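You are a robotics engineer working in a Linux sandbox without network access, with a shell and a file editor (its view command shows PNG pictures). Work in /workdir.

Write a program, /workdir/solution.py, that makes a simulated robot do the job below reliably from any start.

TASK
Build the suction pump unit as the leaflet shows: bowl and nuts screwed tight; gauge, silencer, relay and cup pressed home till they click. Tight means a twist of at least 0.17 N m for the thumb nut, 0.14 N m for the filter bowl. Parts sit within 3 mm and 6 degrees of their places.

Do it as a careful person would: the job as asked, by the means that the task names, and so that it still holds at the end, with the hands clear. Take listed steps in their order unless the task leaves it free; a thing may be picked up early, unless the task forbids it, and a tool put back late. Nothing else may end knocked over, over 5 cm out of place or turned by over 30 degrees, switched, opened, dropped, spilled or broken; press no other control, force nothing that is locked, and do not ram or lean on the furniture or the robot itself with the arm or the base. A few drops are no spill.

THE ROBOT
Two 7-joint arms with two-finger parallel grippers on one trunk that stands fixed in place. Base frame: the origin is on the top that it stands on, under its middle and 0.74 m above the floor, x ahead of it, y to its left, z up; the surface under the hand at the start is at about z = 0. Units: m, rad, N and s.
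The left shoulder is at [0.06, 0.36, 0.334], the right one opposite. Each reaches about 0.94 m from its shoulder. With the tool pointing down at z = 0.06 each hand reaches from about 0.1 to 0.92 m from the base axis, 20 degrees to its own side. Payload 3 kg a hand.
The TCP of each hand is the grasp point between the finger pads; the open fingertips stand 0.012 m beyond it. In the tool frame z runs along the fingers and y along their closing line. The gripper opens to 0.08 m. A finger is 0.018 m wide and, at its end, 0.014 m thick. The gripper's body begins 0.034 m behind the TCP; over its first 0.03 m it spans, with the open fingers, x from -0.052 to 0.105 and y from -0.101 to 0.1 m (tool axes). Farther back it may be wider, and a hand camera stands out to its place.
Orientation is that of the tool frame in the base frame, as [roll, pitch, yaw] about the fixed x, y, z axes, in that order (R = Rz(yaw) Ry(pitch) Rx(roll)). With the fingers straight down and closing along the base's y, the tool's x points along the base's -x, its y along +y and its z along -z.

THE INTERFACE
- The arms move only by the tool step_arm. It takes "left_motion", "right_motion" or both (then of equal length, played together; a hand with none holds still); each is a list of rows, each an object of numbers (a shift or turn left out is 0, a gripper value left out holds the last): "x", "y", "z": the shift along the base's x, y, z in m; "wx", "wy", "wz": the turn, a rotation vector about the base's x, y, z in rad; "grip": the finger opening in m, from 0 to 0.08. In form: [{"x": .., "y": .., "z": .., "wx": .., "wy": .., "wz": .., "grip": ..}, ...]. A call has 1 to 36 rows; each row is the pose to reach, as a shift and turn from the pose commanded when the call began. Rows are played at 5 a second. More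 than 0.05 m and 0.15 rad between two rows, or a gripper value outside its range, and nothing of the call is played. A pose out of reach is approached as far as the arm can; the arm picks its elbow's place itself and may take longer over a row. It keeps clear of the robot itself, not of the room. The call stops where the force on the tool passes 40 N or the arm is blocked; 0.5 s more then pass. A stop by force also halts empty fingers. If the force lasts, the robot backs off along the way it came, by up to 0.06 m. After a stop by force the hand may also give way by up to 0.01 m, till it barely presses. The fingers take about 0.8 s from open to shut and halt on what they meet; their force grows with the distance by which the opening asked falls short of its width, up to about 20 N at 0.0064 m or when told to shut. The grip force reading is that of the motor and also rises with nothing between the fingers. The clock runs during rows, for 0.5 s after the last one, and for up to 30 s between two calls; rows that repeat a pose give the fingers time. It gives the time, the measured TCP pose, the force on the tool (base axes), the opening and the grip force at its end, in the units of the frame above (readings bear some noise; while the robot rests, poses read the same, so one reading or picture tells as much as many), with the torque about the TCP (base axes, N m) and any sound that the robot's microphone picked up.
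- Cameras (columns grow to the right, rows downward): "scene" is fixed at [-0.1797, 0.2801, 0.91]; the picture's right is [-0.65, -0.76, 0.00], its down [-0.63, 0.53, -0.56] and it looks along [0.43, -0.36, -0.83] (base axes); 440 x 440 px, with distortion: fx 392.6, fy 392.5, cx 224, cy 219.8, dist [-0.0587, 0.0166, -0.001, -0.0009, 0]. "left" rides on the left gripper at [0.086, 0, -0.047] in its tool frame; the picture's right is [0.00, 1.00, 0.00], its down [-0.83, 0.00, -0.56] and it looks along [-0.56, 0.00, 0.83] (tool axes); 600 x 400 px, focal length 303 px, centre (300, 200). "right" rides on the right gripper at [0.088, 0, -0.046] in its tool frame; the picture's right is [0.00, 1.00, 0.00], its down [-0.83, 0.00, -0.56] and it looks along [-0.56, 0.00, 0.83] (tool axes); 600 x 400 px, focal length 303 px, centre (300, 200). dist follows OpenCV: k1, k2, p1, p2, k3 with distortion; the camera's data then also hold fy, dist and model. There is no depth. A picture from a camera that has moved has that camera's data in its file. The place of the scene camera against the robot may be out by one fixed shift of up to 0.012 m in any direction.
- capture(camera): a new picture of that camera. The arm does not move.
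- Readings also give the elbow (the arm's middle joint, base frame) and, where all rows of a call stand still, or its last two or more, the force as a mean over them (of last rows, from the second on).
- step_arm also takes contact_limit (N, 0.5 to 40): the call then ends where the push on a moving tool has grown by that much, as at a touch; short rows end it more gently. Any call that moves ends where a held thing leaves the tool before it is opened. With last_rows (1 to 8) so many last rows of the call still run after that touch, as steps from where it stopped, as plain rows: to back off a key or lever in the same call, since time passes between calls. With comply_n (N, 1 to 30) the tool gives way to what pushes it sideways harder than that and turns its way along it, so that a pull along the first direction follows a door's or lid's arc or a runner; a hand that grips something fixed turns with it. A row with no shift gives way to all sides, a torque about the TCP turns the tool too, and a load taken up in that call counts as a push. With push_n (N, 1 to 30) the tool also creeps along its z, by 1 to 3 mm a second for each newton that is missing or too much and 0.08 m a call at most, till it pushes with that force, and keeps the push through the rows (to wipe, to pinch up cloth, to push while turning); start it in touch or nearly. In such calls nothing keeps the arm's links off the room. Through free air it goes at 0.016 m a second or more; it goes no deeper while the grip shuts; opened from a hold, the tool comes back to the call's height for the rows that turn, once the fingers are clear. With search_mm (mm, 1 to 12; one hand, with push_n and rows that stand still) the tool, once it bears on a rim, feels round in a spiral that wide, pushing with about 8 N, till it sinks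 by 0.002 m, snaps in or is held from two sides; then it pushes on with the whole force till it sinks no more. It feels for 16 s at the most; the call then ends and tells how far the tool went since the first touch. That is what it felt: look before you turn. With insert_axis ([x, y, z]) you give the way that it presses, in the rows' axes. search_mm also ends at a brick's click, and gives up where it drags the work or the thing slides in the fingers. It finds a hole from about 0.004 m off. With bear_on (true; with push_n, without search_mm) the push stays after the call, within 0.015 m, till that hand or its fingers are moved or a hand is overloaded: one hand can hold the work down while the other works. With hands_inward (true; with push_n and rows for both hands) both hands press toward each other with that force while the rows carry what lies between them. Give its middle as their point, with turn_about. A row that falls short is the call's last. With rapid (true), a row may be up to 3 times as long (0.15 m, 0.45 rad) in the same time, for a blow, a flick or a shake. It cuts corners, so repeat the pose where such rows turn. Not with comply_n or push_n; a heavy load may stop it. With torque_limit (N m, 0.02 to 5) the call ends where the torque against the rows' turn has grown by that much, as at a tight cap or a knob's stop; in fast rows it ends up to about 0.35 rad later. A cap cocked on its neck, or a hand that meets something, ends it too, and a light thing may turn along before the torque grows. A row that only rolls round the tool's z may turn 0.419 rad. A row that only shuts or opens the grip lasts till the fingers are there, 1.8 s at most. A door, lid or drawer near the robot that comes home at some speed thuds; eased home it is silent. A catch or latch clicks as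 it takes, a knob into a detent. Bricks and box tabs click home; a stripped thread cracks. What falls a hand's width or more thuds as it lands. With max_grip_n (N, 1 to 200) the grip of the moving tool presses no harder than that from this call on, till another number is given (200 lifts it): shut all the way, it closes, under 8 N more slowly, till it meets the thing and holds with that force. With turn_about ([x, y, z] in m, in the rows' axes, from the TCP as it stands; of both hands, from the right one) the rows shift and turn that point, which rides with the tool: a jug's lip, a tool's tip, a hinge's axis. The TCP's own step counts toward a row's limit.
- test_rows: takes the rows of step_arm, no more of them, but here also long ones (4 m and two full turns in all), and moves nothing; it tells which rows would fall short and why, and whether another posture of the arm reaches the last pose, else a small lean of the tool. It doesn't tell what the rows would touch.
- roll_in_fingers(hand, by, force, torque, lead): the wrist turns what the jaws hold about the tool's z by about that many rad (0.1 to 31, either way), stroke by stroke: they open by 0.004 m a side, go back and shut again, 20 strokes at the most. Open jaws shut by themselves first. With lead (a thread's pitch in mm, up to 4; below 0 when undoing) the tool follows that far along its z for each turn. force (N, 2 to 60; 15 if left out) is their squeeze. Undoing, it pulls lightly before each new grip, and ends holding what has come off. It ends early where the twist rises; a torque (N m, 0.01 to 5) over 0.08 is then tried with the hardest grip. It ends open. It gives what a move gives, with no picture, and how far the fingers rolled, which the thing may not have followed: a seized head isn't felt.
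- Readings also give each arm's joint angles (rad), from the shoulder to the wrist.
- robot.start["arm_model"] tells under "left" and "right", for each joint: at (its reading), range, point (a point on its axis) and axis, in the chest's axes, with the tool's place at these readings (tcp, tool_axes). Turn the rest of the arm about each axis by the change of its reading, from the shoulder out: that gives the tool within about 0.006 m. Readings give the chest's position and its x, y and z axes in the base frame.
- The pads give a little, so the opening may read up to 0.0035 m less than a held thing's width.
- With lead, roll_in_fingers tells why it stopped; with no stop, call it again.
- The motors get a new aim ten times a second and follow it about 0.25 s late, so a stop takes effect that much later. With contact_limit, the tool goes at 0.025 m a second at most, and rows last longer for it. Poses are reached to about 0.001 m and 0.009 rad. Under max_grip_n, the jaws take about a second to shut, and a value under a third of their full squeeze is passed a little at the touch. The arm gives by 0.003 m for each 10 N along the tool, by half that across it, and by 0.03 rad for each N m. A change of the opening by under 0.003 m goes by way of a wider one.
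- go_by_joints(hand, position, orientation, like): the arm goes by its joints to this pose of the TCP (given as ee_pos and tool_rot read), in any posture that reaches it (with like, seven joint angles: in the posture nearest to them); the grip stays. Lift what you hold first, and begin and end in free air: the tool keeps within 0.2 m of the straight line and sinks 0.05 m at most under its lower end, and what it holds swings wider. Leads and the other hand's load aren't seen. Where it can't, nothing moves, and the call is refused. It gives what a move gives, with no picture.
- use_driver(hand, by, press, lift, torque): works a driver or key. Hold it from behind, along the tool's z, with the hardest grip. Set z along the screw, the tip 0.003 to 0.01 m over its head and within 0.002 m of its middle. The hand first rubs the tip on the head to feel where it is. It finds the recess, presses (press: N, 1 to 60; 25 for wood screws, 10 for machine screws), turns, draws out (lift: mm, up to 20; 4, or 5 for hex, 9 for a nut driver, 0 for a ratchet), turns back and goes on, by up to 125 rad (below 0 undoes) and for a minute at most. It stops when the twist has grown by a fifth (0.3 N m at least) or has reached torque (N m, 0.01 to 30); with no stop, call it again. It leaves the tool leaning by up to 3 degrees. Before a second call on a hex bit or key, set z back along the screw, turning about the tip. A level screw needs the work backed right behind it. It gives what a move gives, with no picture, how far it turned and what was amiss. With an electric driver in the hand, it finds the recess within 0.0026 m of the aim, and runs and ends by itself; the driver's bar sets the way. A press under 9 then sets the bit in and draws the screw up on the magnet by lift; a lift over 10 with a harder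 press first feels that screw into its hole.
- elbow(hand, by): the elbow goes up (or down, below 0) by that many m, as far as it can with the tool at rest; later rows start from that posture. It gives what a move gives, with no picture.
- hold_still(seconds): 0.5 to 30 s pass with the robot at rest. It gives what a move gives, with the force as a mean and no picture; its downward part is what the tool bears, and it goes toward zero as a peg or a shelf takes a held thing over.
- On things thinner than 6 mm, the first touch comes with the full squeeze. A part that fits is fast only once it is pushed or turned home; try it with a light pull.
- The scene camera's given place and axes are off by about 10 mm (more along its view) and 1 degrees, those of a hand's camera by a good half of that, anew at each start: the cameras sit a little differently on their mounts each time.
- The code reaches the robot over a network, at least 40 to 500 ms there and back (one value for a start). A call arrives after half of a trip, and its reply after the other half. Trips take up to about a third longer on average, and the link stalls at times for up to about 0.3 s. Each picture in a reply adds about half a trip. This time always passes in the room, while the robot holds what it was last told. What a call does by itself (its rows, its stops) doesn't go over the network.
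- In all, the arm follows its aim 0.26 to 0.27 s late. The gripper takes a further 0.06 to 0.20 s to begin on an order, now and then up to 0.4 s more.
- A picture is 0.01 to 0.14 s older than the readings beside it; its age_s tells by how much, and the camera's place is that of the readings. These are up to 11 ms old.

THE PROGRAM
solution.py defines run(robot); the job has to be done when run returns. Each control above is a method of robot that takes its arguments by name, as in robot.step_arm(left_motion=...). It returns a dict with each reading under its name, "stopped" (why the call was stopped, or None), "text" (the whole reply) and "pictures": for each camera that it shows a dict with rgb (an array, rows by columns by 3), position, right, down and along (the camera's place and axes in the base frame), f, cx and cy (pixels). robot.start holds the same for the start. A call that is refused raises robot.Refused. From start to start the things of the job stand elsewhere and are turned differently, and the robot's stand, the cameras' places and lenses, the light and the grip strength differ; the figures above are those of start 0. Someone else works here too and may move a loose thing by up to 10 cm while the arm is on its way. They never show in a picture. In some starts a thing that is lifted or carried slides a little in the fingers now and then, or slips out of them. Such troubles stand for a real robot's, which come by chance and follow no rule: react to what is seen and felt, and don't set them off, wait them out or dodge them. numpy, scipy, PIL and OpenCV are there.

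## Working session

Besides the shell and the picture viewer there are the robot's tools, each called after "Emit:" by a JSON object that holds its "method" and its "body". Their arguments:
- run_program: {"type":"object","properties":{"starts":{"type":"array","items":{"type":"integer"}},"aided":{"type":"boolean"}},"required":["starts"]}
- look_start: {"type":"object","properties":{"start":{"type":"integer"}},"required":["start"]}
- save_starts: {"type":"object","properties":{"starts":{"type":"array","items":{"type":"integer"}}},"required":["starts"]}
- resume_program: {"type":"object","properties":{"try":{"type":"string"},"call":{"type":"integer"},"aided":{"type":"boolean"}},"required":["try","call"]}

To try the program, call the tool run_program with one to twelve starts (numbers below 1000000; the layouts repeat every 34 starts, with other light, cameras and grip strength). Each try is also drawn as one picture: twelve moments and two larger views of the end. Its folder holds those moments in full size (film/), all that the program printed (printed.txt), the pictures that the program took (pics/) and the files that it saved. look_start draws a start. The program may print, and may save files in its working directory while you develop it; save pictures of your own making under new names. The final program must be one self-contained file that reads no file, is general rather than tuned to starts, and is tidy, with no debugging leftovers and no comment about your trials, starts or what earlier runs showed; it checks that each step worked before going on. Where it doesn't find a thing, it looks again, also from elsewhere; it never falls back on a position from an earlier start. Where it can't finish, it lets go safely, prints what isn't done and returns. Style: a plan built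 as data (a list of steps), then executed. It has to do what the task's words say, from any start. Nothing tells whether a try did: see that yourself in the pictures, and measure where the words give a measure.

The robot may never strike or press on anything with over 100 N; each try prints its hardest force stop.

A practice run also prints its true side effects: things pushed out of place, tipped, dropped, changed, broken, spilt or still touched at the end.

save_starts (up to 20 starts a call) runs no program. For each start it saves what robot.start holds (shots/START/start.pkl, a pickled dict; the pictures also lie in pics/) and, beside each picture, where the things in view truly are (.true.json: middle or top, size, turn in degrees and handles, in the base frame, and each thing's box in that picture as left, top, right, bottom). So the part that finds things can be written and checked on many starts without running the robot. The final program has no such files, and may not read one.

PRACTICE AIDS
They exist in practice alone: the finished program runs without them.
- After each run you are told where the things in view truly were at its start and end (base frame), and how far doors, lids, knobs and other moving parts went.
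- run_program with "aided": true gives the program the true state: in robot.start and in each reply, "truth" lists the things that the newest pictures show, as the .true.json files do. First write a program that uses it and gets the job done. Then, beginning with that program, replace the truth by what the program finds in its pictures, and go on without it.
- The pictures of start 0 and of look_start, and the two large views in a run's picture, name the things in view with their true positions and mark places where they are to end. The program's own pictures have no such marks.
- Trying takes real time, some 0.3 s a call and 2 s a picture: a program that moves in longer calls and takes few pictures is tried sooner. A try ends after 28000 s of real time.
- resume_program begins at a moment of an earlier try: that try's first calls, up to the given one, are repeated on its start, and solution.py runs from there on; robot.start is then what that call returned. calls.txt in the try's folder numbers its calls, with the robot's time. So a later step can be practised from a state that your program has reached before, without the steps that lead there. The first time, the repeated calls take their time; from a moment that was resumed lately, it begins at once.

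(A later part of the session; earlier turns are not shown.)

```bash
cd /workdir; ls; wc -l src/*.py; cat lg.sh; cat mk.sh; ls runs | tail -30
```

```text
c0.pkl
c1.pkl
data
dev.py
fake.py
kin0.py
lg.sh
lib0.py
log.txt
mk.sh
o1.txt
o2.txt
pics
prof
runs
shots
solution.py
src
src_old1
start0
t1.py
t10.py
t11.py
t12.py
t13.py
t14.py
t15.py
t16.py
t17.py
t18.py
t19.py
t2.py
t20.py
t21.py
t22.py
t23.py
t24.py
t25.py
t26.py
t27.py
t28.py
t29.py
t3.py
t30.py
t31.py
t32.py
t33.py
t34.py
t35.py
t4.py
t5.py
t6.py
t7.py
t8.py
t9.py
truth.py
viz.py
   287 src/a_geometry.py
   114 src/b_shapes.py
   274 src/c_arms.py
   176 src/d1_edges.py
   130 src/d2_colour.py
   129 src/d3_find.py
    75 src/d4_room.py
    73 src/e_body.py
    54 src/exp0.py
   313 src/f_bench.py
   269 src/g_planner.py
   312 src/h_skills.py
    34 src/i_plan.py
    73 src/kin.py
    94 src/x_collect.py
    18 src/x_exam.py
   130 src/x_exp1.py
    55 src/x_exp2.py
    36 src/x_exp3.py
    44 src/x_exp4.py
   178 src/x_log.py
    66 src/x_survey0.py
  2934 total
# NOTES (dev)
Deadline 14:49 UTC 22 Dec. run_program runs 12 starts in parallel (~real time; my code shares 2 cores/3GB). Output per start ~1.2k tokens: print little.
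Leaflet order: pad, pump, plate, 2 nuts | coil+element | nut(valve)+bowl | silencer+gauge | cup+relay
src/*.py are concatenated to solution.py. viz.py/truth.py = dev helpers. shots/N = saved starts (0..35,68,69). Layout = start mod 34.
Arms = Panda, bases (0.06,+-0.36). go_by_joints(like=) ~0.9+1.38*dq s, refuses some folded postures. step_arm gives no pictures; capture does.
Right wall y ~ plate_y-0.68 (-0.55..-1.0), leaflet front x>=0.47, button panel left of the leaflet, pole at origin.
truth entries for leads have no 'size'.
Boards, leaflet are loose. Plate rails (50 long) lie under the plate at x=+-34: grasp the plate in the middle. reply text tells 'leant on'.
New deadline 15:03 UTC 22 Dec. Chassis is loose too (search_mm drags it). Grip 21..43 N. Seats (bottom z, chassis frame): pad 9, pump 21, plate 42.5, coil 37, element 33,
valve nut touch 72.5 -> tight 66.5 (37 rad), bowl touch 31 -> 25 (19 rad), silencer 15 ('heard: snap', low force). search_mm=4 slid silencer off fitting. push_n=28 slides fingers.
#!/bin/sh
# lg.sh folder from to [v]   : compact log between call numbers
awk -v a=$2 -v b=$3 '$1+0>=a && $1+0<=b' runs/$1/log.txt | if [ -z "$4" ]; then grep -v -E '   \. | look |study|lead '; else grep -v -E 'lead '; fi | sed -E 's/^ *([0-9]+) +[0-9]+ +[0-9]+ +/\1 /; s/vacuum |thumb |filter |bronze |suction |rubber |clamp |valve //g; s/stopped in row/row/; s/; the commanded pose.*//' | cut -c1-${W:-200}
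#!/bin/sh
# usage: mk.sh [extra file]
cd /workdir && cat src/[a-w]*_*.py $@ > solution.py && python3 -c "import solution"
011_start3
012_start0
012_start1
012_start11
012_start14
012_start15
012_start21
012_start26
012_start28
012_start3
012_start30
012_start5
012_start8
013_start0
014_start9
015_start17
015_start2
015_start9
016_start10
016_start12
016_start2
016_start4
016_start6
016_start7
017_start13
017_start15
017_start2
017_start20
017_start23
017_start9
```

```bash
cd /workdir; cat src/a_geometry.py src/b_shapes.py
```

```text
"""Builds the suction pump unit with two arms.

The hand cameras find the work by fitting shape models to the edges and colours in their pictures.
Every move is checked against a model of the room, and every step of PLAN is checked before the next.
Lengths are in metres, except in the shape tables, which are in millimetres.
"""
from collections import Counter
from dataclasses import dataclass, field
from functools import cache, cached_property, lru_cache, partial
from itertools import product
from operator import itemgetter

import cv2
import numpy as np
from scipy.spatial import cKDTree
from scipy.spatial.transform import Rotation

MM = 0.001
QUARTER = np.pi / 2
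UP = np.array([0.0, 0.0, 1.0])
DOWN = np.diag([-1.0, 1.0, -1.0])
inv = np.linalg.inv
first = itemgetter(0)


class Trouble(Exception):
    """Something that was tried did not work."""


# ---------------------------------------------------------------- poses

def norm(v):
    return np.sqrt(np.einsum('...i,...i', v, v))


def unit(v):
    v = np.asarray(v, float)
    return v / np.maximum(norm(v), 1e-12)[..., None]


def turn(axis, angle):
    """Rotation about the x, y or z axis (0, 1, 2), for one angle or an array of angles."""
    angle = np.asarray(angle, float)
    i, j = (axis + 1) % 3, (axis + 2) % 3
    m = np.zeros(angle.shape + (3, 3))
    m[..., axis, axis] = 1
    m[..., i, i] = m[..., j, j] = np.cos(angle)
    m[..., j, i] = np.sin(angle)
    m[..., i, j] = -m[..., j, i]
    return m


def frame(rot=np.eye(3), pos=(0, 0, 0)):
    """Homogeneous poses from rotations and positions."""
    rot, pos = np.asarray(rot, float), np.asarray(pos, float)
    m = np.zeros(np.broadcast_shapes(rot.shape[:-2], pos.shape[:-1]) + (4, 4))
    m[..., :3, :3], m[..., :3, 3], m[..., 3, 3] = rot, pos, 1
    return m


def shift(*pos):
    return frame(pos=pos[0] if len(pos) == 1 else pos)


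def spin(angle):
    return frame(turn(2, angle))


def apply(pose, points):
    """Points carried by one pose, or by each of an array of poses."""
    origin = pose[..., None, :3, 3] if pose.ndim > 2 else pose[:3, 3]
    return np.asarray(points) @ np.swapaxes(pose[..., :3, :3], -1, -2) + origin


def rotvec(rot):
    return Rotation.from_matrix(rot).as_rotvec()


def rotmat(vec):
    return Rotation.from_rotvec(vec).as_matrix()


def euler(pose):
    """Roll, pitch and yaw about the fixed axes."""
    yaw = np.arctan2(pose[1, 0], pose[0, 0])
    rest = turn(2, -yaw) @ pose[:3, :3]
    return [float(np.arctan2(-rest[1, 2], rest[1, 1])), float(np.arctan2(-rest[2, 0], rest[0, 0])), float(yaw)]


def angle_between(a, b):
    return np.arccos(np.clip((unit(a) * unit(b)).sum(-1), -1, 1))


def about(point, rot):
    """A rotation, or an array of them, about a point."""
    return frame(rot, point) @ shift(-np.asarray(point))


def lattice(*axes):
    return np.array(list(product(*axes)), float)


def ticks(reach, step):
    return np.arange(-round(reach / step), round(reach / step) + 1) * step


def swing(a, b):
    """The shortest rotation that takes direction a to direction b."""
    axis = np.cross(a, b)
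    if norm(axis) < 1e-9:
        axis = np.cross(a, [0.6, 0.8, 0.0])
    return rotmat(unit(axis) * angle_between(a, b))


def between(a, b, t):
    """Poses at the fractions t of the straight way from pose a to pose b."""
    t = np.asarray(t, float)[:, None]
    rot = rotmat(t * rotvec(b[:3, :3] @ a[:3, :3].T)) @ a[:3, :3]
    return frame(rot, a[:3, 3] + t * (b[:3, 3] - a[:3, 3]))


def spread(weights, count):
    """Evenly spaced marks along pieces of these lengths: each mark's piece and its fraction of that piece."""
    ends = np.cumsum(weights)
    marks = (np.arange(count) + 0.5) * ends[-1] / count
    which = np.searchsorted(ends, marks)
    return which, (1 - (ends[which] - marks) / weights[which])[:, None]


# ---------------------------------------------------------------- shapes

@dataclass
class Solid:
    """A convex piece between a lower and an upper ring of corners.

    Smooth sides and a soft upper rim show as edges only in outline, and a seamless lower rim never does.
    """
    lower: np.ndarray
    upper: np.ndarray
    paint: str
    smooth: bool = False
    soft: bool = False
    seamless: bool = False


def rod(radius, z0, z1, paint='grey', at=(0, 0), flare=None, sides=None, phase=0.0, soft=False):
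    """An upright cylinder, a cone that flares to another radius, or a prism with so many sides."""
    n = sides or int(np.clip(2 * round(0.8 * radius), 12, 28))
    t = phase + 2 * np.pi * np.arange(n) / n
    ring = np.c_[np.cos(t), np.sin(t)] * (1 if sides else 1 + (np.pi / n) ** 2 / 3)
    lower = np.c_[ring * radius + at, np.full(n, z0)]
    upper = np.c_[ring * (flare or radius) + at, np.full(n, z1)]
    return Solid(lower * MM, upper * MM, paint, not sides, soft, bool(flare))


def slab(x0, x1, y0, y1, z0, z1, paint='grey'):
    ring = np.array([[x0, y0], [x1, y0], [x1, y1], [x0, y1]], float)
    return Solid(np.c_[ring, np.full(4, z0)] * MM, np.c_[ring, np.full(4, z1)] * MM, paint)


def block(width, depth, z0, z1, paint, at=(0, 0)):
    return slab(at[0] - width / 2, at[0] + width / 2, at[1] - depth / 2, at[1] + depth / 2, z0, z1, paint)


def mouth(radius, z, at=(0, 0), paint='hole'):
    """The opening of a hole, drawn as a thin disc on the face."""
    return rod(radius, z - 0.03, z + 0.03, paint, at)


class Shape:
    """A rigid body made of convex solids, with its edges, its faces and points on its surface."""

    def __init__(self, *solids, spacing=0.004):
        self.solids = solids
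        self.planes, self.bounds = [], []
        edges, skin, normals, paints = [], [], [], []
        for k, s in enumerate(solids):
            n = len(s.lower)
            low, high = np.roll(s.lower, -1, 0), np.roll(s.upper, -1, 0)
            sides = unit(np.cross(low - s.lower, s.upper - s.lower))
            ends = unit([np.cross(s.lower[2] - s.lower[0], s.lower[1] - s.lower[0]),
                         np.cross(s.upper[1] - s.upper[0], s.upper[2] - s.upper[0])])
            faces = np.vstack([sides, ends])
            anchors = np.vstack([s.lower, s.lower[0], s.upper[0]])
            self.planes.append(np.c_[faces, -(faces * anchors).sum(1)].astype(np.float32))
            corners = np.vstack([s.lower, s.upper])
            self.bounds.append((corners.mean(0), norm(corners - corners.mean(0)).max()))
            for i in range(n):
                edges += [(s.lower[i], s.upper[i], sides[i - 1], sides[i], s.smooth, k),
                          (s.upper[i], high[i], ends[1], sides[i], s.soft, k)]
                if not s.seamless:
                    edges.append((s.lower[i], low[i], ends[0], sides[i], False, k))
                for *quad, normal in ((s.lower[i], low[i], s.upper[i], high[i], sides[i]),
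                                      (s.lower[i], low[i], s.lower.mean(0), s.lower.mean(0), ends[0]),
                                      (s.upper[i], high[i], s.upper.mean(0), s.upper.mean(0), ends[1])):
                    points = self._patch(*quad, spacing)
                    skin.append(points)
                    normals += [normal] * len(points)
                    paints += [s.paint] * len(points)
        self.tail, self.head, self.face_a, self.face_b, self.smooth, self.owner = map(np.array, zip(*edges))
        skin = np.vstack(skin)
        outer = self.distance(skin) > -1e-5
        self.skin, self.normals, self.paints = skin[outer], np.array(normals)[outer], np.array(paints)[outer]
        self.corners = np.vstack([np.vstack([s.lower, s.upper]) for s in solids])
        rims = [a + np.linspace(0, 1, int(norm(b - a) / spacing) + 2)[1:-1, None] * (b - a)
                for a, b in zip(self.tail, self.head)]
        cloud = np.vstack([self.corners, self.skin] + rims)
        self.cloud = cloud[np.unique(np.rint(cloud * 4 / spacing), axis=0, return_index=True)[1]]
        self.middle = (self.corners.min(0) + self.corners.max(0)) / 2
        self.radius = norm(self.corners - self.middle).max()

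    @staticmethod
    def _patch(a, b, c, d, spacing):
        rows = max(1, round(norm(c + d - a - b) / 2 / spacing))
        points = []
        for v in (np.arange(rows) + 0.5) / rows:
            left, right = a + v * (c - a), b + v * (d - b)
            count = max(1, round(norm(right - left) / spacing))
            points.append(left + ((np.arange(count) + 0.5) / count)[:, None] * (right - left))
        return np.vstack(points)

    def centre_of(self, paint):
        """The middle of the faces of one paint, or of the whole surface if it has none."""
        return np.average(self.skin, 0, (self.paints == paint) + 1e-6)

    def edges_from(self, eye):
        """The edges that face an eye: sharp ones, and the outlines of round faces."""
        a, b = (((eye - self.tail) * face).sum(1) > 0 for face in (self.face_a, self.face_b))
        return np.flatnonzero(np.where(self.smooth, a != b, a | b))

    def distance(self, points):
        """Distance of points from the body: below zero inside, never more than the true one outside."""
        flat = points.reshape(-1, 3).T.astype(np.float32)
        nearest = [(planes[:, :3] @ flat + planes[:, 3:]).max(0) for planes in self.planes]
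        return np.min(nearest, 0).reshape(points.shape[:-1])

    def hides(self, eyes, points, slack=0.0004):
        """Whether the body lies between each point and its eye."""
        rays = eyes - points
        length = norm(rays)
        rays, points = (rays / length[:, None]).astype(np.float32), points.astype(np.float32)
        hidden = np.zeros(len(points), bool)
        for (centre, radius), planes in zip(self.bounds, self.planes):
            offset = centre - points
            miss = (offset * offset).sum(1) - np.maximum((offset * rays).sum(1), 0) ** 2
            near = np.flatnonzero((miss < radius ** 2) & ~hidden)
            if len(near):
                rate = planes[:, :3] @ rays[near].T
                cut = -(planes[:, :3] @ points[near].T + planes[:, 3:] + 2e-5) / np.where(rate == 0, 1e-9, rate)
                enter = np.where(rate < 0, cut, slack).max(0).clip(slack)
                hidden[near] = enter < np.minimum(np.where(rate >= 0, cut, 9).min(0), length[near])
        return hidden


@dataclass(eq=False)
class Thing:
    """A shape at a pose."""
    name: str
    shape: Shape
    pose: np.ndarray = field(default_factory=frame)

    @property
    def centre(self):
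        return apply(self.pose, self.shape.middle)

    @property
    def axis(self):
        return self.pose[:3, 2]

    @property
    def bottom(self):
        return apply(self.pose, self.shape.corners)[:, 2].min()

    def cloud(self):
        return apply(self.pose, self.shape.cloud)

    def distance(self, points):
        return self.shape.distance(apply(inv(self.pose), points))

    def hides(self, eyes, points):
        back = inv(self.pose)
        return self.shape.hides(apply(back, eyes), apply(back, points))

    def at(self, pose):
        return Thing(self.name, self.shape, pose)


# ---------------------------------------------------------------- the kit

def corner_guides(at, inner, thick, length, z0, z1):
    a, b, c = inner, inner + thick, inner + thick - length
    return [slab(*sorted((at[0] + sx * x0, at[0] + sx * b)), *sorted((at[1] + sy * y0, at[1] + sy * b)), z0, z1, 'dark')
            for sx, sy in product((-1, 1), (-1, 1)) for x0, y0 in ((a, c), (c, a))]


NEST, STUD_A, STUD_B, VENT, SOCKET = (-50, 42), (-100, 42), (0, 42), (52, 42), (97.4, 42)
BARB, PORT, FILTER, VALVE = (-98, -42), (-45, -42), (24, -42), (92, -42)
HEX = np.pi / 6
CHASSIS = Shape(
    block(240, 150, 0, 8, 'slate'), slab(-115.7, 115.7, -64, -20, 8, 25.5, 'steel'),
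    rod(8.9, 25.5, 33.3, 'blue', PORT), mouth(4.5, 33.3, PORT),
    rod(12.8, 25.5, 32.5, 'steel', FILTER), rod(3.4, 32.5, 48, 'brass', FILTER),
    block(29.6, 29.6, 25.5, 36.6, 'brass', VALVE), rod(4.4, 36.6, 65.7, 'steel', VALVE),
    rod(2.9, 65.7, 81.5, 'steel', VALVE),
    rod(8, 25.5, 33.2, 'brass', BARB, sides=6, phase=HEX), rod(2.9, 33.2, 42, 'brass', BARB),
    rod(9, 8, 27.3, 'brass', VENT, sides=6, phase=HEX), rod(7, 27.3, 31.6, 'blue', VENT), mouth(3.3, 31.6, VENT),
    *[s for at in (STUD_A, STUD_B) for s in (rod(5.8, 8, 45.9, 'brass', at, sides=6, phase=HEX),
                                             rod(2.9, 45.9, 63.3, 'steel', at))],
    *corner_guides(NEST, 21.3, 3.6, 12.7, 8, 27),
    block(35.3, 35.3, 8, 14, 'dark', SOCKET), *corner_guides(SOCKET, 14.7, 2.95, 13.3, 14, 24.2))
LARGE_BOARD = Shape(block(200, 250, 0, 8, 'wood'), *[block(8, 52, 8, 20, 'wood', (x, 85)) for x in (-34, 34)])
SMALL_BOARD = Shape(block(150, 230, 0, 8, 'wood'), rod(2.5, 8, 16, 'wood', (44, -79)),
                    *[s for x in (-42.4, 44.7) for s in (rod(9.3, 8, 28, 'wood', (x, 78)), mouth(4, 28, (x, 78)))])
PANEL = Shape(slab(0, 100, 0, 460, 0, 12, 'wood'), slab(1, 74, 17, 83, 12, 62, 'steel'), slab(1, 74, 107, 173, 12, 62, 'steel'),
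              slab(1, 72, 195, 455, 12, 66, 'hole'), rod(19, 62, 78, 'dark', (50, 50)),
              rod(15.5, 62, 104, 'amber', (50, 140), soft=True), spacing=0.008)


def on_leaflet(corners, paint, below=-0.1, above=0.1):
    """A patch of the leaflet's sloping face, from its corners across and up that face."""
    ring = np.array(corners, float)
    face = frame(turn(0, np.radians(57)), (0, -107, 0))
    return Solid(*[apply(face, np.c_[ring, np.full(len(ring), z)]) * MM for z in (below, above)], paint)


def printed(u0, u1, v0, v1, paint='any', *heights):
    return on_leaflet([(u0, v0), (u1, v0), (u1, v1), (u0, v1)], paint, *heights)


LEAFLET = Shape(printed(-250, 250, 0, 368, 'grey', -2, 0), printed(86, 212, 45, 92, 'hole'), printed(86, 212, 15, 44),
                on_leaflet([(-98, 37), (19, 15), (37, 57), (-75, 80)], 'hole'),
                *[printed(-242, 242, v - 0.8, v + 0.8) for v in (8, 109, 211)],
                *[printed(u - 0.8, u + 0.8, *v) for u, *v in (
                    (-242, 8, 312), (-121, 8, 312), (0, 109, 312), (60.5, 8, 109), (121, 109, 312), (242, 8, 312))],
                spacing=0.008)
LEAFLET_STAND = Shape(Solid(slab(-254, 254, -109, 112, 0, 0).lower, slab(-254, 254, 92, 112, 0, 312).upper, 'grey'),
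                      spacing=1)


@dataclass(eq=False)
class Kind:
    """A kind of part.

    marks: the paints that it is spotted by, each with the least and the greatest radius of its patch.
    holds: where the fingers may close on it, the best first: height, width and, if any, spin in degrees.
    tilts: the tilts of its axis that it may be found at, in degrees.
    sides: how many turns about its axis look alike; 0 if it is round.
    flips: whether its two ends are alike.
    perch: how far above the boards it is kept.
    """
    shape: Shape
    marks: dict
    holds: list
    tilts: tuple = (0, 25, 50, 70, 90, 110, 180)
    sides: int = 0
    flips: bool = False
    perch: float = 0


KINDS = {
    'rubber pad': Kind(
        Shape(block(39.6, 39.6, 0, 12, 'red')), {'red': (5, 26)}, [(8.5, 39.6)], (0, 20, 45, 90), 4, True),
    'vacuum pump': Kind(
        Shape(block(39.8, 39.8, 0, 21.4, 'grey'), rod(13.9, 21.4, 54, 'steel', soft=True),
              rod(11.8, 54, 56.6, 'dark', soft=True), rod(3.4, 56.6, 59.5, 'dark', soft=True)),
        {'dark': (3, 15)}, [(43, 27.8), (43, 27.8, 30), (43, 27.8, 60), (10, 39.8)], (0, 15, 90, 110), 4),
    'clamp plate': Kind(
        Shape(block(123.8, 45.6, 0, 5, 'blue'),
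              *[mouth(radius, z, (x, 0), 'any') for radius, x in ((15, 0), (4.1, 50), (4.1, -50)) for z in (0, 5)]),
        {'blue': (8, 26)}, [(2.5, 45.6)], (0,), 2, True, 16),
    'thumb nut': Kind(
        Shape(rod(6.6, 0, 4.2, 'brass'), rod(11.6, 4.2, 13, 'brass'), mouth(3.2, 0), mouth(3.2, 13), spacing=0.003),
        {'brass': (3.5, 16)}, [(10, 23.2)], (0, 20, 40, 65, 90, 120, 150, 180)),
    'valve coil': Kind(
        Shape(rod(13.9, 0, 30, 'dark'), mouth(5, 0), mouth(5, 30)),
        {'dark': (9, 22)}, [(19, 27.8), (25, 27.8), (6, 27.8)], (0, 20, 70, 90), flips=True),
    'filter element': Kind(
        Shape(rod(9.4, 0, 30, 'cream'), mouth(4.5, 0, paint='any'), mouth(4.5, 30, paint='any')),
        {'white': (2, 12)}, [(19, 18.8), (25, 18.8), (6, 18.8)], (0, 20, 70, 90), flips=True),
    'filter bowl': Kind(
        Shape(rod(17.8, 0, 11, 'dark'), rod(17.5, 11, 44, 'glass', soft=True),
              rod(17.5, 44, 47.6, 'glass', flare=14.4, soft=True)),
        {'glass': (7, 22)}, [(34, 35), (22, 35), (9, 35.5)], (0, 15, 75, 90, 105, 180)),
    'vacuum gauge': Kind(
        Shape(rod(1.8, 0, 1.7, 'brass', flare=3.7, soft=True), rod(3.7, 1.7, 16.4, 'brass', flare=3.7),
              rod(7.5, 16.4, 24, 'brass'), rod(19.2, 24, 25.6, 'dark', flare=20.8, soft=True),
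              rod(20.8, 25.6, 40.7, 'dark', flare=20.8, soft=True), mouth(19.1, 40.9, paint='white')),
        {'dark': (4, 24), 'white': (7, 22)}, [(33, 41.6), (5, 7.4)], (0, 20, 38, 55, 72, 90, 160, 180)),
    'bronze silencer': Kind(
        Shape(rod(1.3, 0, 2.1, 'brass', flare=2.8, soft=True), rod(2.8, 2.1, 16, 'brass', flare=2.8),
              rod(7.8, 16, 40, 'bronze', soft=True), rod(7.8, 40, 44, 'bronze', flare=4.9, soft=True), spacing=0.003),
        {'bronze': (4, 11)}, [(30, 15.6), (36, 15.6), (19, 15.6), (14, 15.6)], (0, 60, 75, 90, 105, 180)),
    'relay': Kind(
        Shape(block(25.4, 25.4, 0, 31.6, 'orange')),
        {'orange': (7, 22)}, [(21, 25.4), (26, 25.4), (6, 25.4)], (0, 20, 45, 70, 90), 4, True),
    'suction cup': Kind(
        Shape(rod(7.4, 0, 12.7, 'sky', soft=True), rod(7.4, 12.7, 17, 'sky', flare=11.9),
              rod(11.9, 17, 20.5, 'sky', flare=7.3), rod(7.3, 20.5, 28, 'sky', flare=13.5), spacing=0.003),
        {'sky': (4, 16)}, [(24, 27), (3, 14.8)], (0, 25, 55, 72, 90, 160, 180))}
```

```bash
cd /workdir; cat src/c_arms.py src/e_body.py
```

```text
# ---------------------------------------------------------------- the arms' geometry

HANDS = ('right', 'left')
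OTHER = {'left': 'right', 'right': 'left'}
BASES = {'left': np.array([0.06, 0.36, 0.0]), 'right': np.array([0.06, -0.36, 0.0])}
LINKS = [frame(turn(0, twist * QUARTER), (a, 0, 0)) @ shift(0, 0, d) for twist, a, d in (
    (0, 0, 0.334), (-1, 0, 0), (1, 0, 0.316), (1, 0.0825, 0), (-1, -0.0825, 0.384), (1, 0, 0), (1, 0.088, 0))]
TOOL = frame(turn(2, np.pi), (0, 0, 0.207))
# Joint angle = reading * sign + offset.
JOINT_SIGNS = {'left': np.array([-1, 1, -1, -1, -1, -1, -1]), 'right': np.array([1, 1, 1, -1, 1, -1, 1])}
JOINT_OFFSETS = np.array([0, 0, 0, 0, 0, np.pi, 0])

# Balls that cover each link: link, x, y, z, radius.
BALLS = np.array([
    (0, 0, -75, 0, 57), (0, 0, -20, 0, 60), (0, 0, -15, -70, 62), (0, 0, 0, -120, 60), (0, 0, 0, -170, 60),
    (1, 0, 0, 20, 60), (1, 0, 0, 75, 57), (1, 0, -70, 20, 62), (1, 0, -120, 0, 60), (1, 0, -170, 0, 58),
    (2, 0, 0, -100, 60), (2, 20, 10, -55, 60), (2, 82, 60, 0, 55), (2, 70, 25, -10, 58),
    (3, 0, 0, 20, 57), (3, 0, 0, 60, 55), (3, -50, 40, 20, 60), (3, -82, 95, 0, 60),
    (4, 0, 0, -230, 60), (4, 0, 30, -190, 52), (4, 0, 70, -140, 37), (4, 0, 80, -100, 36), (4, 0, 85, -55, 40),
    (4, 0, 80, 0, 52), (4, 0, 35, 0, 52),
    (5, 0, 0, 5, 52), (5, 45, 10, 0, 52), (5, 88, 40, 0, 50), (5, 88, -15, 0, 48),
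    (6, 0, 0, 75, 48), (6, 0, 65, 82, 27), (6, 0, -65, 88, 20)], float)
BALL_LINKS, BALL_CENTRES, BALL_RADII = BALLS[:, 0].astype(int), BALLS[:, 1:4] * MM, BALLS[:, 4] * MM
HAND_BALLS = np.array([(0, y, -64, 42) for y in (-75, -25, 25, 75)] + [
    (92, 0, -54, 26), (50, 0, -75, 22), (-35, 0, -63, 32), (0, 35, -10, 32), (0, -35, -10, 32)]) * MM
# The hand as boxes in the tool frame: x0, x1, y0, y1, z0, z1. A finger's y counts from its pad.
PALM_BOXES = [(-23, 23, -102, 102, -100, -34), (-31, 31, -45, 45, -100, -70), (-52, -20, -19, 19, -83, -42),
              (73, 107, -15, 15, -72, -35), (20, 80, -7, 7, -95, -58)]
FINGER_BOXES = [(-9, 9, 0, 14, -5, 12), (-9, 9, 4, 18, -11, -5), (-10, 10, 9, 22, -18, -11), (-10.5, 10.5, 10, 26, -34, -18)]
WRIST_BOXES = [(-44, 44, -44, 44, -215, -100), (-28, 28, -92, -40, -150, -98), (-20, 20, 40, 85, -135, -100)]
POLE = Thing('pole', Shape(
    Solid(rod(22, 100, 100, at=(-14, 0), sides=8).lower, rod(30, 900, 900, at=(-155, 0), sides=8).lower, 'dark'),
    slab(-210, -70, -90, 90, 780, 1100, 'dark'), rod(54, 0, 45, 'grey', (-8, 0), sides=12),
    rod(48, 45, 80, 'dark', (-8, 0), sides=8), slab(-125, 64, -30, 30, 72, 110, 'dark'), spacing=1))
FEET = Thing('feet', Shape(*[s for y in (-360, 360) for s in (
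    rod(80, 0, 140, 'white', (58, y), flare=62, sides=12),
    slab(-96, 58, y - 96, y + 96, 0, 20), slab(-75, 58, y - 82, y + 82, 20, 95))], spacing=1))
RESTS = {hand: np.array([[swivel, -0.6, 0, -2.0, 0, 1.5, 0], [swivel, -0.5, 0, -2.2, 0, 1.7, 0]])
         for hand, swivel in (('left', 0.6), ('right', 0.0))}


def forward(hand, q):
    """The poses of the seven links and of the tool, for one posture or an array of postures."""
    q = np.asarray(q, float)
    pose, poses = shift(BASES[hand]), []
    for k, link in enumerate(LINKS):
        pose = pose @ link @ spin(q[..., k])
        poses.append(pose)
    return np.stack(poses + [pose @ TOOL], -3)


def inverse(hand, pose, q7):
    """The two postures that reach a tool pose for each angle of the last joint; NaN where there is none."""
    wrist = pose @ inv(TOOL) @ spin(-q7) @ inv(LINKS[6])
    to_shoulder = BASES[hand] + LINKS[0][:3, 3] - wrist[..., :3, 3]
    offset, upper, fore = LINKS[3][0, 3], -LINKS[2][1, 3], LINKS[4][1, 3]
    a, b = np.hypot(upper, offset), np.hypot(fore, offset)
    with np.errstate(invalid='ignore'):
        q4 = (np.arccos((a * a + b * b - norm(to_shoulder) ** 2) / (2 * a * b))
              + np.arctan2(upper, offset) + np.arctan2(fore, offset) - 2 * np.pi)
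        in4 = turn(2, -q4) @ [-offset, -upper, 0] - [-offset, fore, 0]
        in6 = np.einsum('...ji,...j->...i', wrist[..., :3, :3], to_shoulder)
        spread = np.arccos(in4[..., 1] / norm(in6[..., :2]))
    postures = []
    for side in (1, -1):
        q6 = (np.arctan2(in6[..., 0], in6[..., 1]) + side * spread + 1) % (2 * np.pi) - 1
        r5 = wrist[..., :3, :3] @ turn(2, -q6) @ turn(0, -QUARTER)
        in5 = np.einsum('...ji,...j->...i', r5, to_shoulder) * np.sign(in4[..., :1])
        q5 = np.arctan2(-in5[..., 1], in5[..., 0])
        r3 = r5 @ turn(2, -q5) @ turn(0, QUARTER) @ turn(2, -q4) @ turn(0, -QUARTER)
        for lean in (1, -1):
            q1 = np.arctan2(lean * r3[..., 1, 2], lean * r3[..., 0, 2])
            q2 = lean * np.arccos(np.clip(r3[..., 2, 2], -1, 1))
            q3 = np.arctan2(lean * r3[..., 2, 1], -lean * r3[..., 2, 0])
            postures.append(np.stack([q1, q2, q3, q4, q5, q6, q7 + 0 * q1], -1))
    return np.stack(postures, -2)


def follow(hand, q, poses):
    """The postures along a row of tool poses when the joints move as little as they can."""
    q, postures = np.array(q, float), []
    for pose in poses:
        for _ in range(3):
            links = forward(hand, q)
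            axes, tool = links[:7, :3, 2], links[7]
            jacobian = np.hstack([np.cross(axes, tool[:3, 3] - links[:7, :3, 3]), axes]).T
            miss = np.r_[pose[:3, 3] - tool[:3, 3], rotvec(pose[:3, :3] @ tool[:3, :3].T)]
            q = q + jacobian.T @ np.linalg.solve(jacobian @ jacobian.T + 1e-4 * np.eye(6), miss)
        postures.append(q if norm(miss[:3]) < 0.003 else q * np.nan)
    return np.array(postures)


def link_balls(links):
    carriers = links[..., BALL_LINKS, :, :]
    return np.einsum('...bij,bj->...bi', carriers[..., :3, :3], BALL_CENTRES) + carriers[..., :3, 3]


def hand_boxes(opening, fingers_only=False):
    boxes = [] if fingers_only else list(PALM_BOXES)
    half = opening / 2 / MM
    for x0, x1, y0, y1, z0, z1 in FINGER_BOXES:
        boxes += [(x0, x1, half + y0, half + y1, z0, z1), (x0, x1, -half - y1, -half - y0, z0, z1)]
    return np.array(boxes).reshape(-1, 3, 2) * MM


def box_points(boxes, spacing):
    """Points along the edges of boxes."""
    points = []
    for box in boxes:
        ticks = [np.linspace(low, high, int((high - low) / spacing) + 2) for low, high in box]
        grid = np.stack(np.meshgrid(*ticks), -1).reshape(-1, 3)
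        points.append(grid[(grid[:, :, None] == box).any(2).sum(1) >= 2])
    return np.vstack(points)


@cache
def hand_model(opening):
    boxes = hand_boxes(opening)
    return boxes, box_points(boxes, 0.03)


def box_distance(boxes, points):
    """Signed distance from points to the nearest of some boxes."""
    middles, halves = (a.astype(np.float32)[..., None] for a in (boxes.mean(2), np.diff(boxes)[..., 0] / 2))
    flat, nearest = np.ascontiguousarray(points.reshape(-1, 3).T, np.float32), []
    for at in range(0, flat.shape[1] + 1, 2000):
        beyond = np.abs(flat[:, at:at + 2000] - middles) - halves
        nearest.append((np.sqrt((np.maximum(beyond, 0) ** 2).sum(1)) + np.minimum(beyond.max(1), 0)).min(0))
    return np.hstack(nearest).reshape(points.shape[:-1])


def arm_balls(hand, q):
    """Centres and radii of balls that cover an arm with its hand."""
    links = forward(hand, q)
    return np.vstack([link_balls(links), apply(links[7], HAND_BALLS[:, :3])]), np.r_[BALL_RADII, HAND_BALLS[:, 3]]


class Space:
    """What one arm has to keep clear of: furniture, the things on the table, the other arm and itself.

    Gaps to the robot's own body are counted short, since its controls insist on more room there.
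    """

    def __init__(self, hand, limits, furniture, things, other_q, shunned=()):
        self.hand, self.limits, self.furniture, self.shunned = hand, limits, furniture, shunned
        self.points = np.vstack([t.cloud() for t in things] + [np.full((1, 3), 9.0)]).astype(np.float32)
        self.points = self.points[self.points[:, 2] > 0.002]
        cells = np.unique(np.rint(self.points[self.points[:, 2] > 0.015] / 0.01) @ [1e6, 1e3, 1], return_index=True)[1]
        self.tree = cKDTree(self.points[self.points[:, 2] > 0.015][cells])
        self.balls, self.radii = arm_balls(OTHER[hand], other_q)

    def hand_gap(self, poses, opening, load=None, reach=0.04):
        """The room round the hand, and round a load given as points in the tool frame, at each tool pose."""
        boxes, probes = hand_model(round(opening, 3))
        if load is not None:
            bounds = np.stack([load.min(0), load.max(0)], -1)[None]
            boxes, probes = np.vstack([boxes, bounds]), np.vstack([probes, box_points(bounds, 0.03)])
        probes, back = apply(poses, probes), inv(poses).astype(np.float32)
        low, high = probes.min(1) - reach, probes.max(1) + reach
        gap = np.minimum(reach, probes[..., 2].min(1))
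        for thing, margin in [(t, 0) for t in self.furniture] + [(POLE, 0.002), (FEET, 0.026)]:
            near = (gap > -0.002) & (thing.distance((low + high) / 2) < norm(high - low) / 2)
            if near.any():
                gap[near] = np.minimum(gap[near], thing.distance(probes[near]).min(1) - margin)
        near = (norm(self.balls - poses[:, None, :3, 3]) < 0.3).any(0)
        if near.any():
            gap = np.minimum(gap, (box_distance(boxes, apply(back, self.balls[near])) - self.radii[near]).min(1) - 0.025)
        live = np.flatnonzero((low[:, 2] < 0.1) & (gap > -0.002))
        for part in np.array_split(live, len(live) // 24 + 1) if len(live) else ():
            near = self.points[((self.points > low[part].min(0)) & (self.points < high[part].max(0))).all(1)]
            x, y, z = local = np.swapaxes(back[part, :3, :3] @ near.T + back[part, :3, 3:], 0, 1)
            below = boxes[len(PALM_BOXES):, :, 1].max(0) + reach
            k, point = np.nonzero((z < reach - 0.034) | (z < below[2]) & (np.abs(y) < below[1])
                                  & (np.abs(x) < np.abs(boxes[len(PALM_BOXES):, 0]).max() + reach))
            np.minimum.at(gap, part[k], box_distance(boxes, local[:, k, point].T))
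        return gap

    def arm_gap(self, q):
        """The room round the arm's links in each posture."""
        links = forward(self.hand, q)
        balls = link_balls(links)
        free, far, near, inner = BALL_LINKS >= 2, BALL_LINKS >= 4, BALL_LINKS <= 1, BALL_LINKS <= 3
        gaps = [balls[:, free, 2] - BALL_RADII[free],
                self.tree.query(balls[:, far], distance_upper_bound=0.1)[0] - BALL_RADII[far] - 0.003,
                POLE.distance(balls[:, free]) - BALL_RADII[free],
                FEET.distance(balls[:, far]) - BALL_RADII[far] - 0.035,
                (norm(balls[:, :, None] - self.balls) - self.radii).min(2) - BALL_RADII - 0.01,
                (norm(balls[:, far, None] - balls[:, None, near]) - BALL_RADII[near]).min(2) - BALL_RADII[far] - 0.005,
                box_distance(hand_boxes(0.08), apply(inv(links[:, 7]), balls[:, inner])) - BALL_RADII[inner] - 0.015]
        return np.hstack(gaps + [t.distance(balls[:, free]) - BALL_RADII[free] for t in self.furniture]).min(1)

    def joint_room(self, q):
        return np.nan_to_num(np.minimum(q - self.limits[0], self.limits[1] - q), nan=-1).min(-1)

    def strain(self, q):
        """How awkward each posture is: twisted, folded, stretched, near a joint's end or like one that was refused."""
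        room = np.minimum(q - self.limits[0], self.limits[1] - q)
        tight = np.maximum(0, 1 - room / [0.4, 0.3, 0.4, 0.3, 0.4, 0.4, 0.4])
        twist = q ** 2 @ [0.03, 0, 0.3, 0, 0.15, 0, 0.01]
        refused = sum(5.0 * (np.abs(q - other).max(-1) < 0.3) for other in self.shunned)
        return twist + 2 * (tight ** 2).sum(-1) + 4 * np.maximum(0, q[..., 3] + 0.9) ** 2 + refused

    def solutions(self, poses, step=0.1):
        """All postures within the joints' range that reach some tool poses, each with its pose's index."""
        q7 = np.arange(self.limits[0, 6] + 0.05, self.limits[1, 6] - 0.05, step)
        q = inverse(self.hand, poses[:, None], q7).reshape(len(poses), 4 * len(q7), 7)
        which, k = np.nonzero(self.joint_room(q) > 0.04)
        return which, q[which, k]

    def choices(self, which, q, costs, margin=0.012):
        """The cheapest postures with the links in the clear, all unlike each other: cost, pose's index, posture."""
        costs, found, kept = costs + self.strain(q), [], []
        order = np.argsort(costs)[:min(400, np.isfinite(costs).sum())]
        for at in range(0, len(order), 50):
            part = order[at:at + 50]
            found += [(costs[k] + 2 * max(0, 1 - gap / 0.05) ** 2, which[k], q[k])
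                      for k, gap in zip(part, self.arm_gap(q[part])) if gap > margin]
            if len(found) > 40:
                break
        for choice in sorted(found, key=first):
            if all(np.abs(choice[2] - other[2]).max() > 0.22 for other in kept):
                kept.append(choice)
        return kept

    def roomier(self, q, opening, load):
        """A posture near q from which the hand can swing off safely: q itself, unless the hand is close to something."""
        poses = shift(0.025 * np.vstack([np.zeros(3), np.eye(3), -np.eye(3)[:2]])) @ forward(self.hand, q)[7]
        gaps = self.hand_gap(poses, opening, load)
        for k in np.argsort(-gaps) if gaps[0] < 0.012 else ():
            aside = follow(self.hand, q, poses[[k]])
            if gaps[k] > gaps[0] + 0.004 and self.joint_room(aside[0]) > 0.05 and self.arm_gap(aside)[0] > 0.012:
                return aside[0]
        return q

    def route(self, start, goal, opening, load=None):
        """Postures to pass on the way from start to goal, the goal included; None where there is no way."""
        def slack(q):
            hand = self.hand_gap(forward(self.hand, q)[:, 7], opening, load)
            return np.minimum(hand - 0.03, self.arm_gap(q) - 0.02)

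        ends = np.array([start, goal])
        allowed = np.minimum(slack(ends), 0) - 0.002

        def clear(a, b):
            q = np.linspace(a, b, int(np.abs(b - a).max() / 0.05) + 2)
            away = np.abs(q[:, None] - ends).max(2)
            need = np.minimum((allowed + 0.02 * np.maximum(away - 0.3, 0)).min(1), 0)
            return all((slack(q[k::4]) >= need[k::4]).all() for k in (2, 0, 1, 3) if len(q) > k)

        if clear(start, goal):
            return [goal]
        random = np.random.default_rng(0)
        trees = [[[start]], [[goal]]]
        lifted = [follow(self.hand, q, shift(np.outer([0.04, 0.08, 0.12], UP)) @ forward(self.hand, q)[7])[-1]
                  for q in ends]
        for attempt in range(120):
            side = attempt % 2
            tree = trees[side]
            if attempt < 2:
                path, via = tree[0], lifted[side]
            else:
                path = tree[random.integers(len(tree))]
                via = path[-1] + random.uniform(0, 0.7) * (ends[1 - side] - path[-1]) + random.normal(0, 0.3, 7)
                via[1] -= 0.15
            if self.joint_room(via) < 0.08 or slack(via[None])[0] < 0 or not clear(path[-1], via):
                continue
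            tree.append(path + [via])
            for far in sorted(trees[1 - side], key=lambda p: len(p) + norm(p[-1] - via))[:3]:
                if clear(via, far[-1]):
                    way = tree[-1] + far[::-1]
                    return (way[::-1] if side else way)[1:]
        return None


# ---------------------------------------------------------------- the robot

class Body:
    """The robot's controls and its latest readings."""

    def __init__(self, robot):
        self.robot, self.reading = robot, robot.start
        self.limits = {h: np.sort(np.array(robot.start['arm_model'][h]['range']).T * JOINT_SIGNS[h] + JOINT_OFFSETS, 0)
                       for h in HANDS}

    def call(self, control, **arguments):
        try:
            reply = getattr(self.robot, control)(**arguments)
        except self.robot.Refused as refusal:
            raise Trouble(f'{control} was refused: {refusal}') from None
        if 'clock' in reply:
            self.reading = reply
        return reply

    def joints(self, hand):
        return np.array(self.reading[hand + '_joint angles']) * JOINT_SIGNS[hand] + JOINT_OFFSETS

    def pose(self, hand):
        rot = Rotation.from_euler('xyz', self.reading[hand + '_tool_rot']).as_matrix()
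        return frame(rot, self.reading[hand + '_ee_pos'])

    def opening(self, hand):
        return self.reading[hand + '_opening']

    def heard_click(self):
        return any(sound in str(self.reading.get('heard')) for sound in ('click', 'snap'))

    def grip(self, hand, opening):
        self.call('step_arm', **{hand + '_motion': [{'grip': float(np.clip(opening, 0, 0.08))}]})

    def glide(self, hand, pose, pace=0.02, **options):
        """Moves the tool straight to a pose, by so many metres a row. Tells whether it got there without a stop."""
        start = self.pose(hand)
        way = np.r_[pose[:3, 3] - start[:3, 3], rotvec(pose[:3, :3] @ start[:3, :3].T)]
        count = min(36, int(max(norm(way[:3]) / pace, norm(way[3:]) / 0.1)) + 1)
        rows = [dict(zip(('x', 'y', 'z', 'wx', 'wy', 'wz'), (way * (k + 1) / count).tolist())) for k in range(count)]
        reply = self.call('step_arm', **{hand + '_motion': rows}, **options)
        return not reply['stopped'] and norm(self.pose(hand)[:3, 3] - pose[:3, 3]) < 0.005

    def settle(self, hand, pose, point, axis):
        """Trims the tool's pose until a point that rides with it is in line with its goal along an axis."""
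        for _ in range(4):
            if norm(np.cross(apply(self.pose(hand), point) - apply(pose, point), axis)) < 0.0003:
                return
            self.glide(hand, between(self.pose(hand), pose, [0.6])[0])

    def swing_to(self, hand, q):
        """Goes by the joints, in pieces short enough for the robot to keep to the way. Tells whether it agreed."""
        start = self.joints(hand)
        for pieces in range(1, 7):
            stops = np.linspace(start, q, 8 * pieces + 1)
            track = forward(hand, stops)[:, 7, :3, 3]
            legs = [track[8 * k:8 * k + 9] for k in range(pieces)]
            if all(norm(leg - np.linspace(leg[0], leg[-1], 9)).max() < 0.12
                   and leg[:, 2].min() > leg[[0, -1], 2].min() - 0.03 for leg in legs):
                break
        for stop in stops[8::8]:
            pose = forward(hand, stop)[7]
            try:
                reply = self.call('go_by_joints', hand=hand, position=pose[:3, 3].tolist(), orientation=euler(pose),
                                  like=((stop - JOINT_OFFSETS) * JOINT_SIGNS[hand]).tolist())
            except Trouble:
                return False
            if reply['stopped']:
                raise Trouble(reply['stopped'])
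        return True
```

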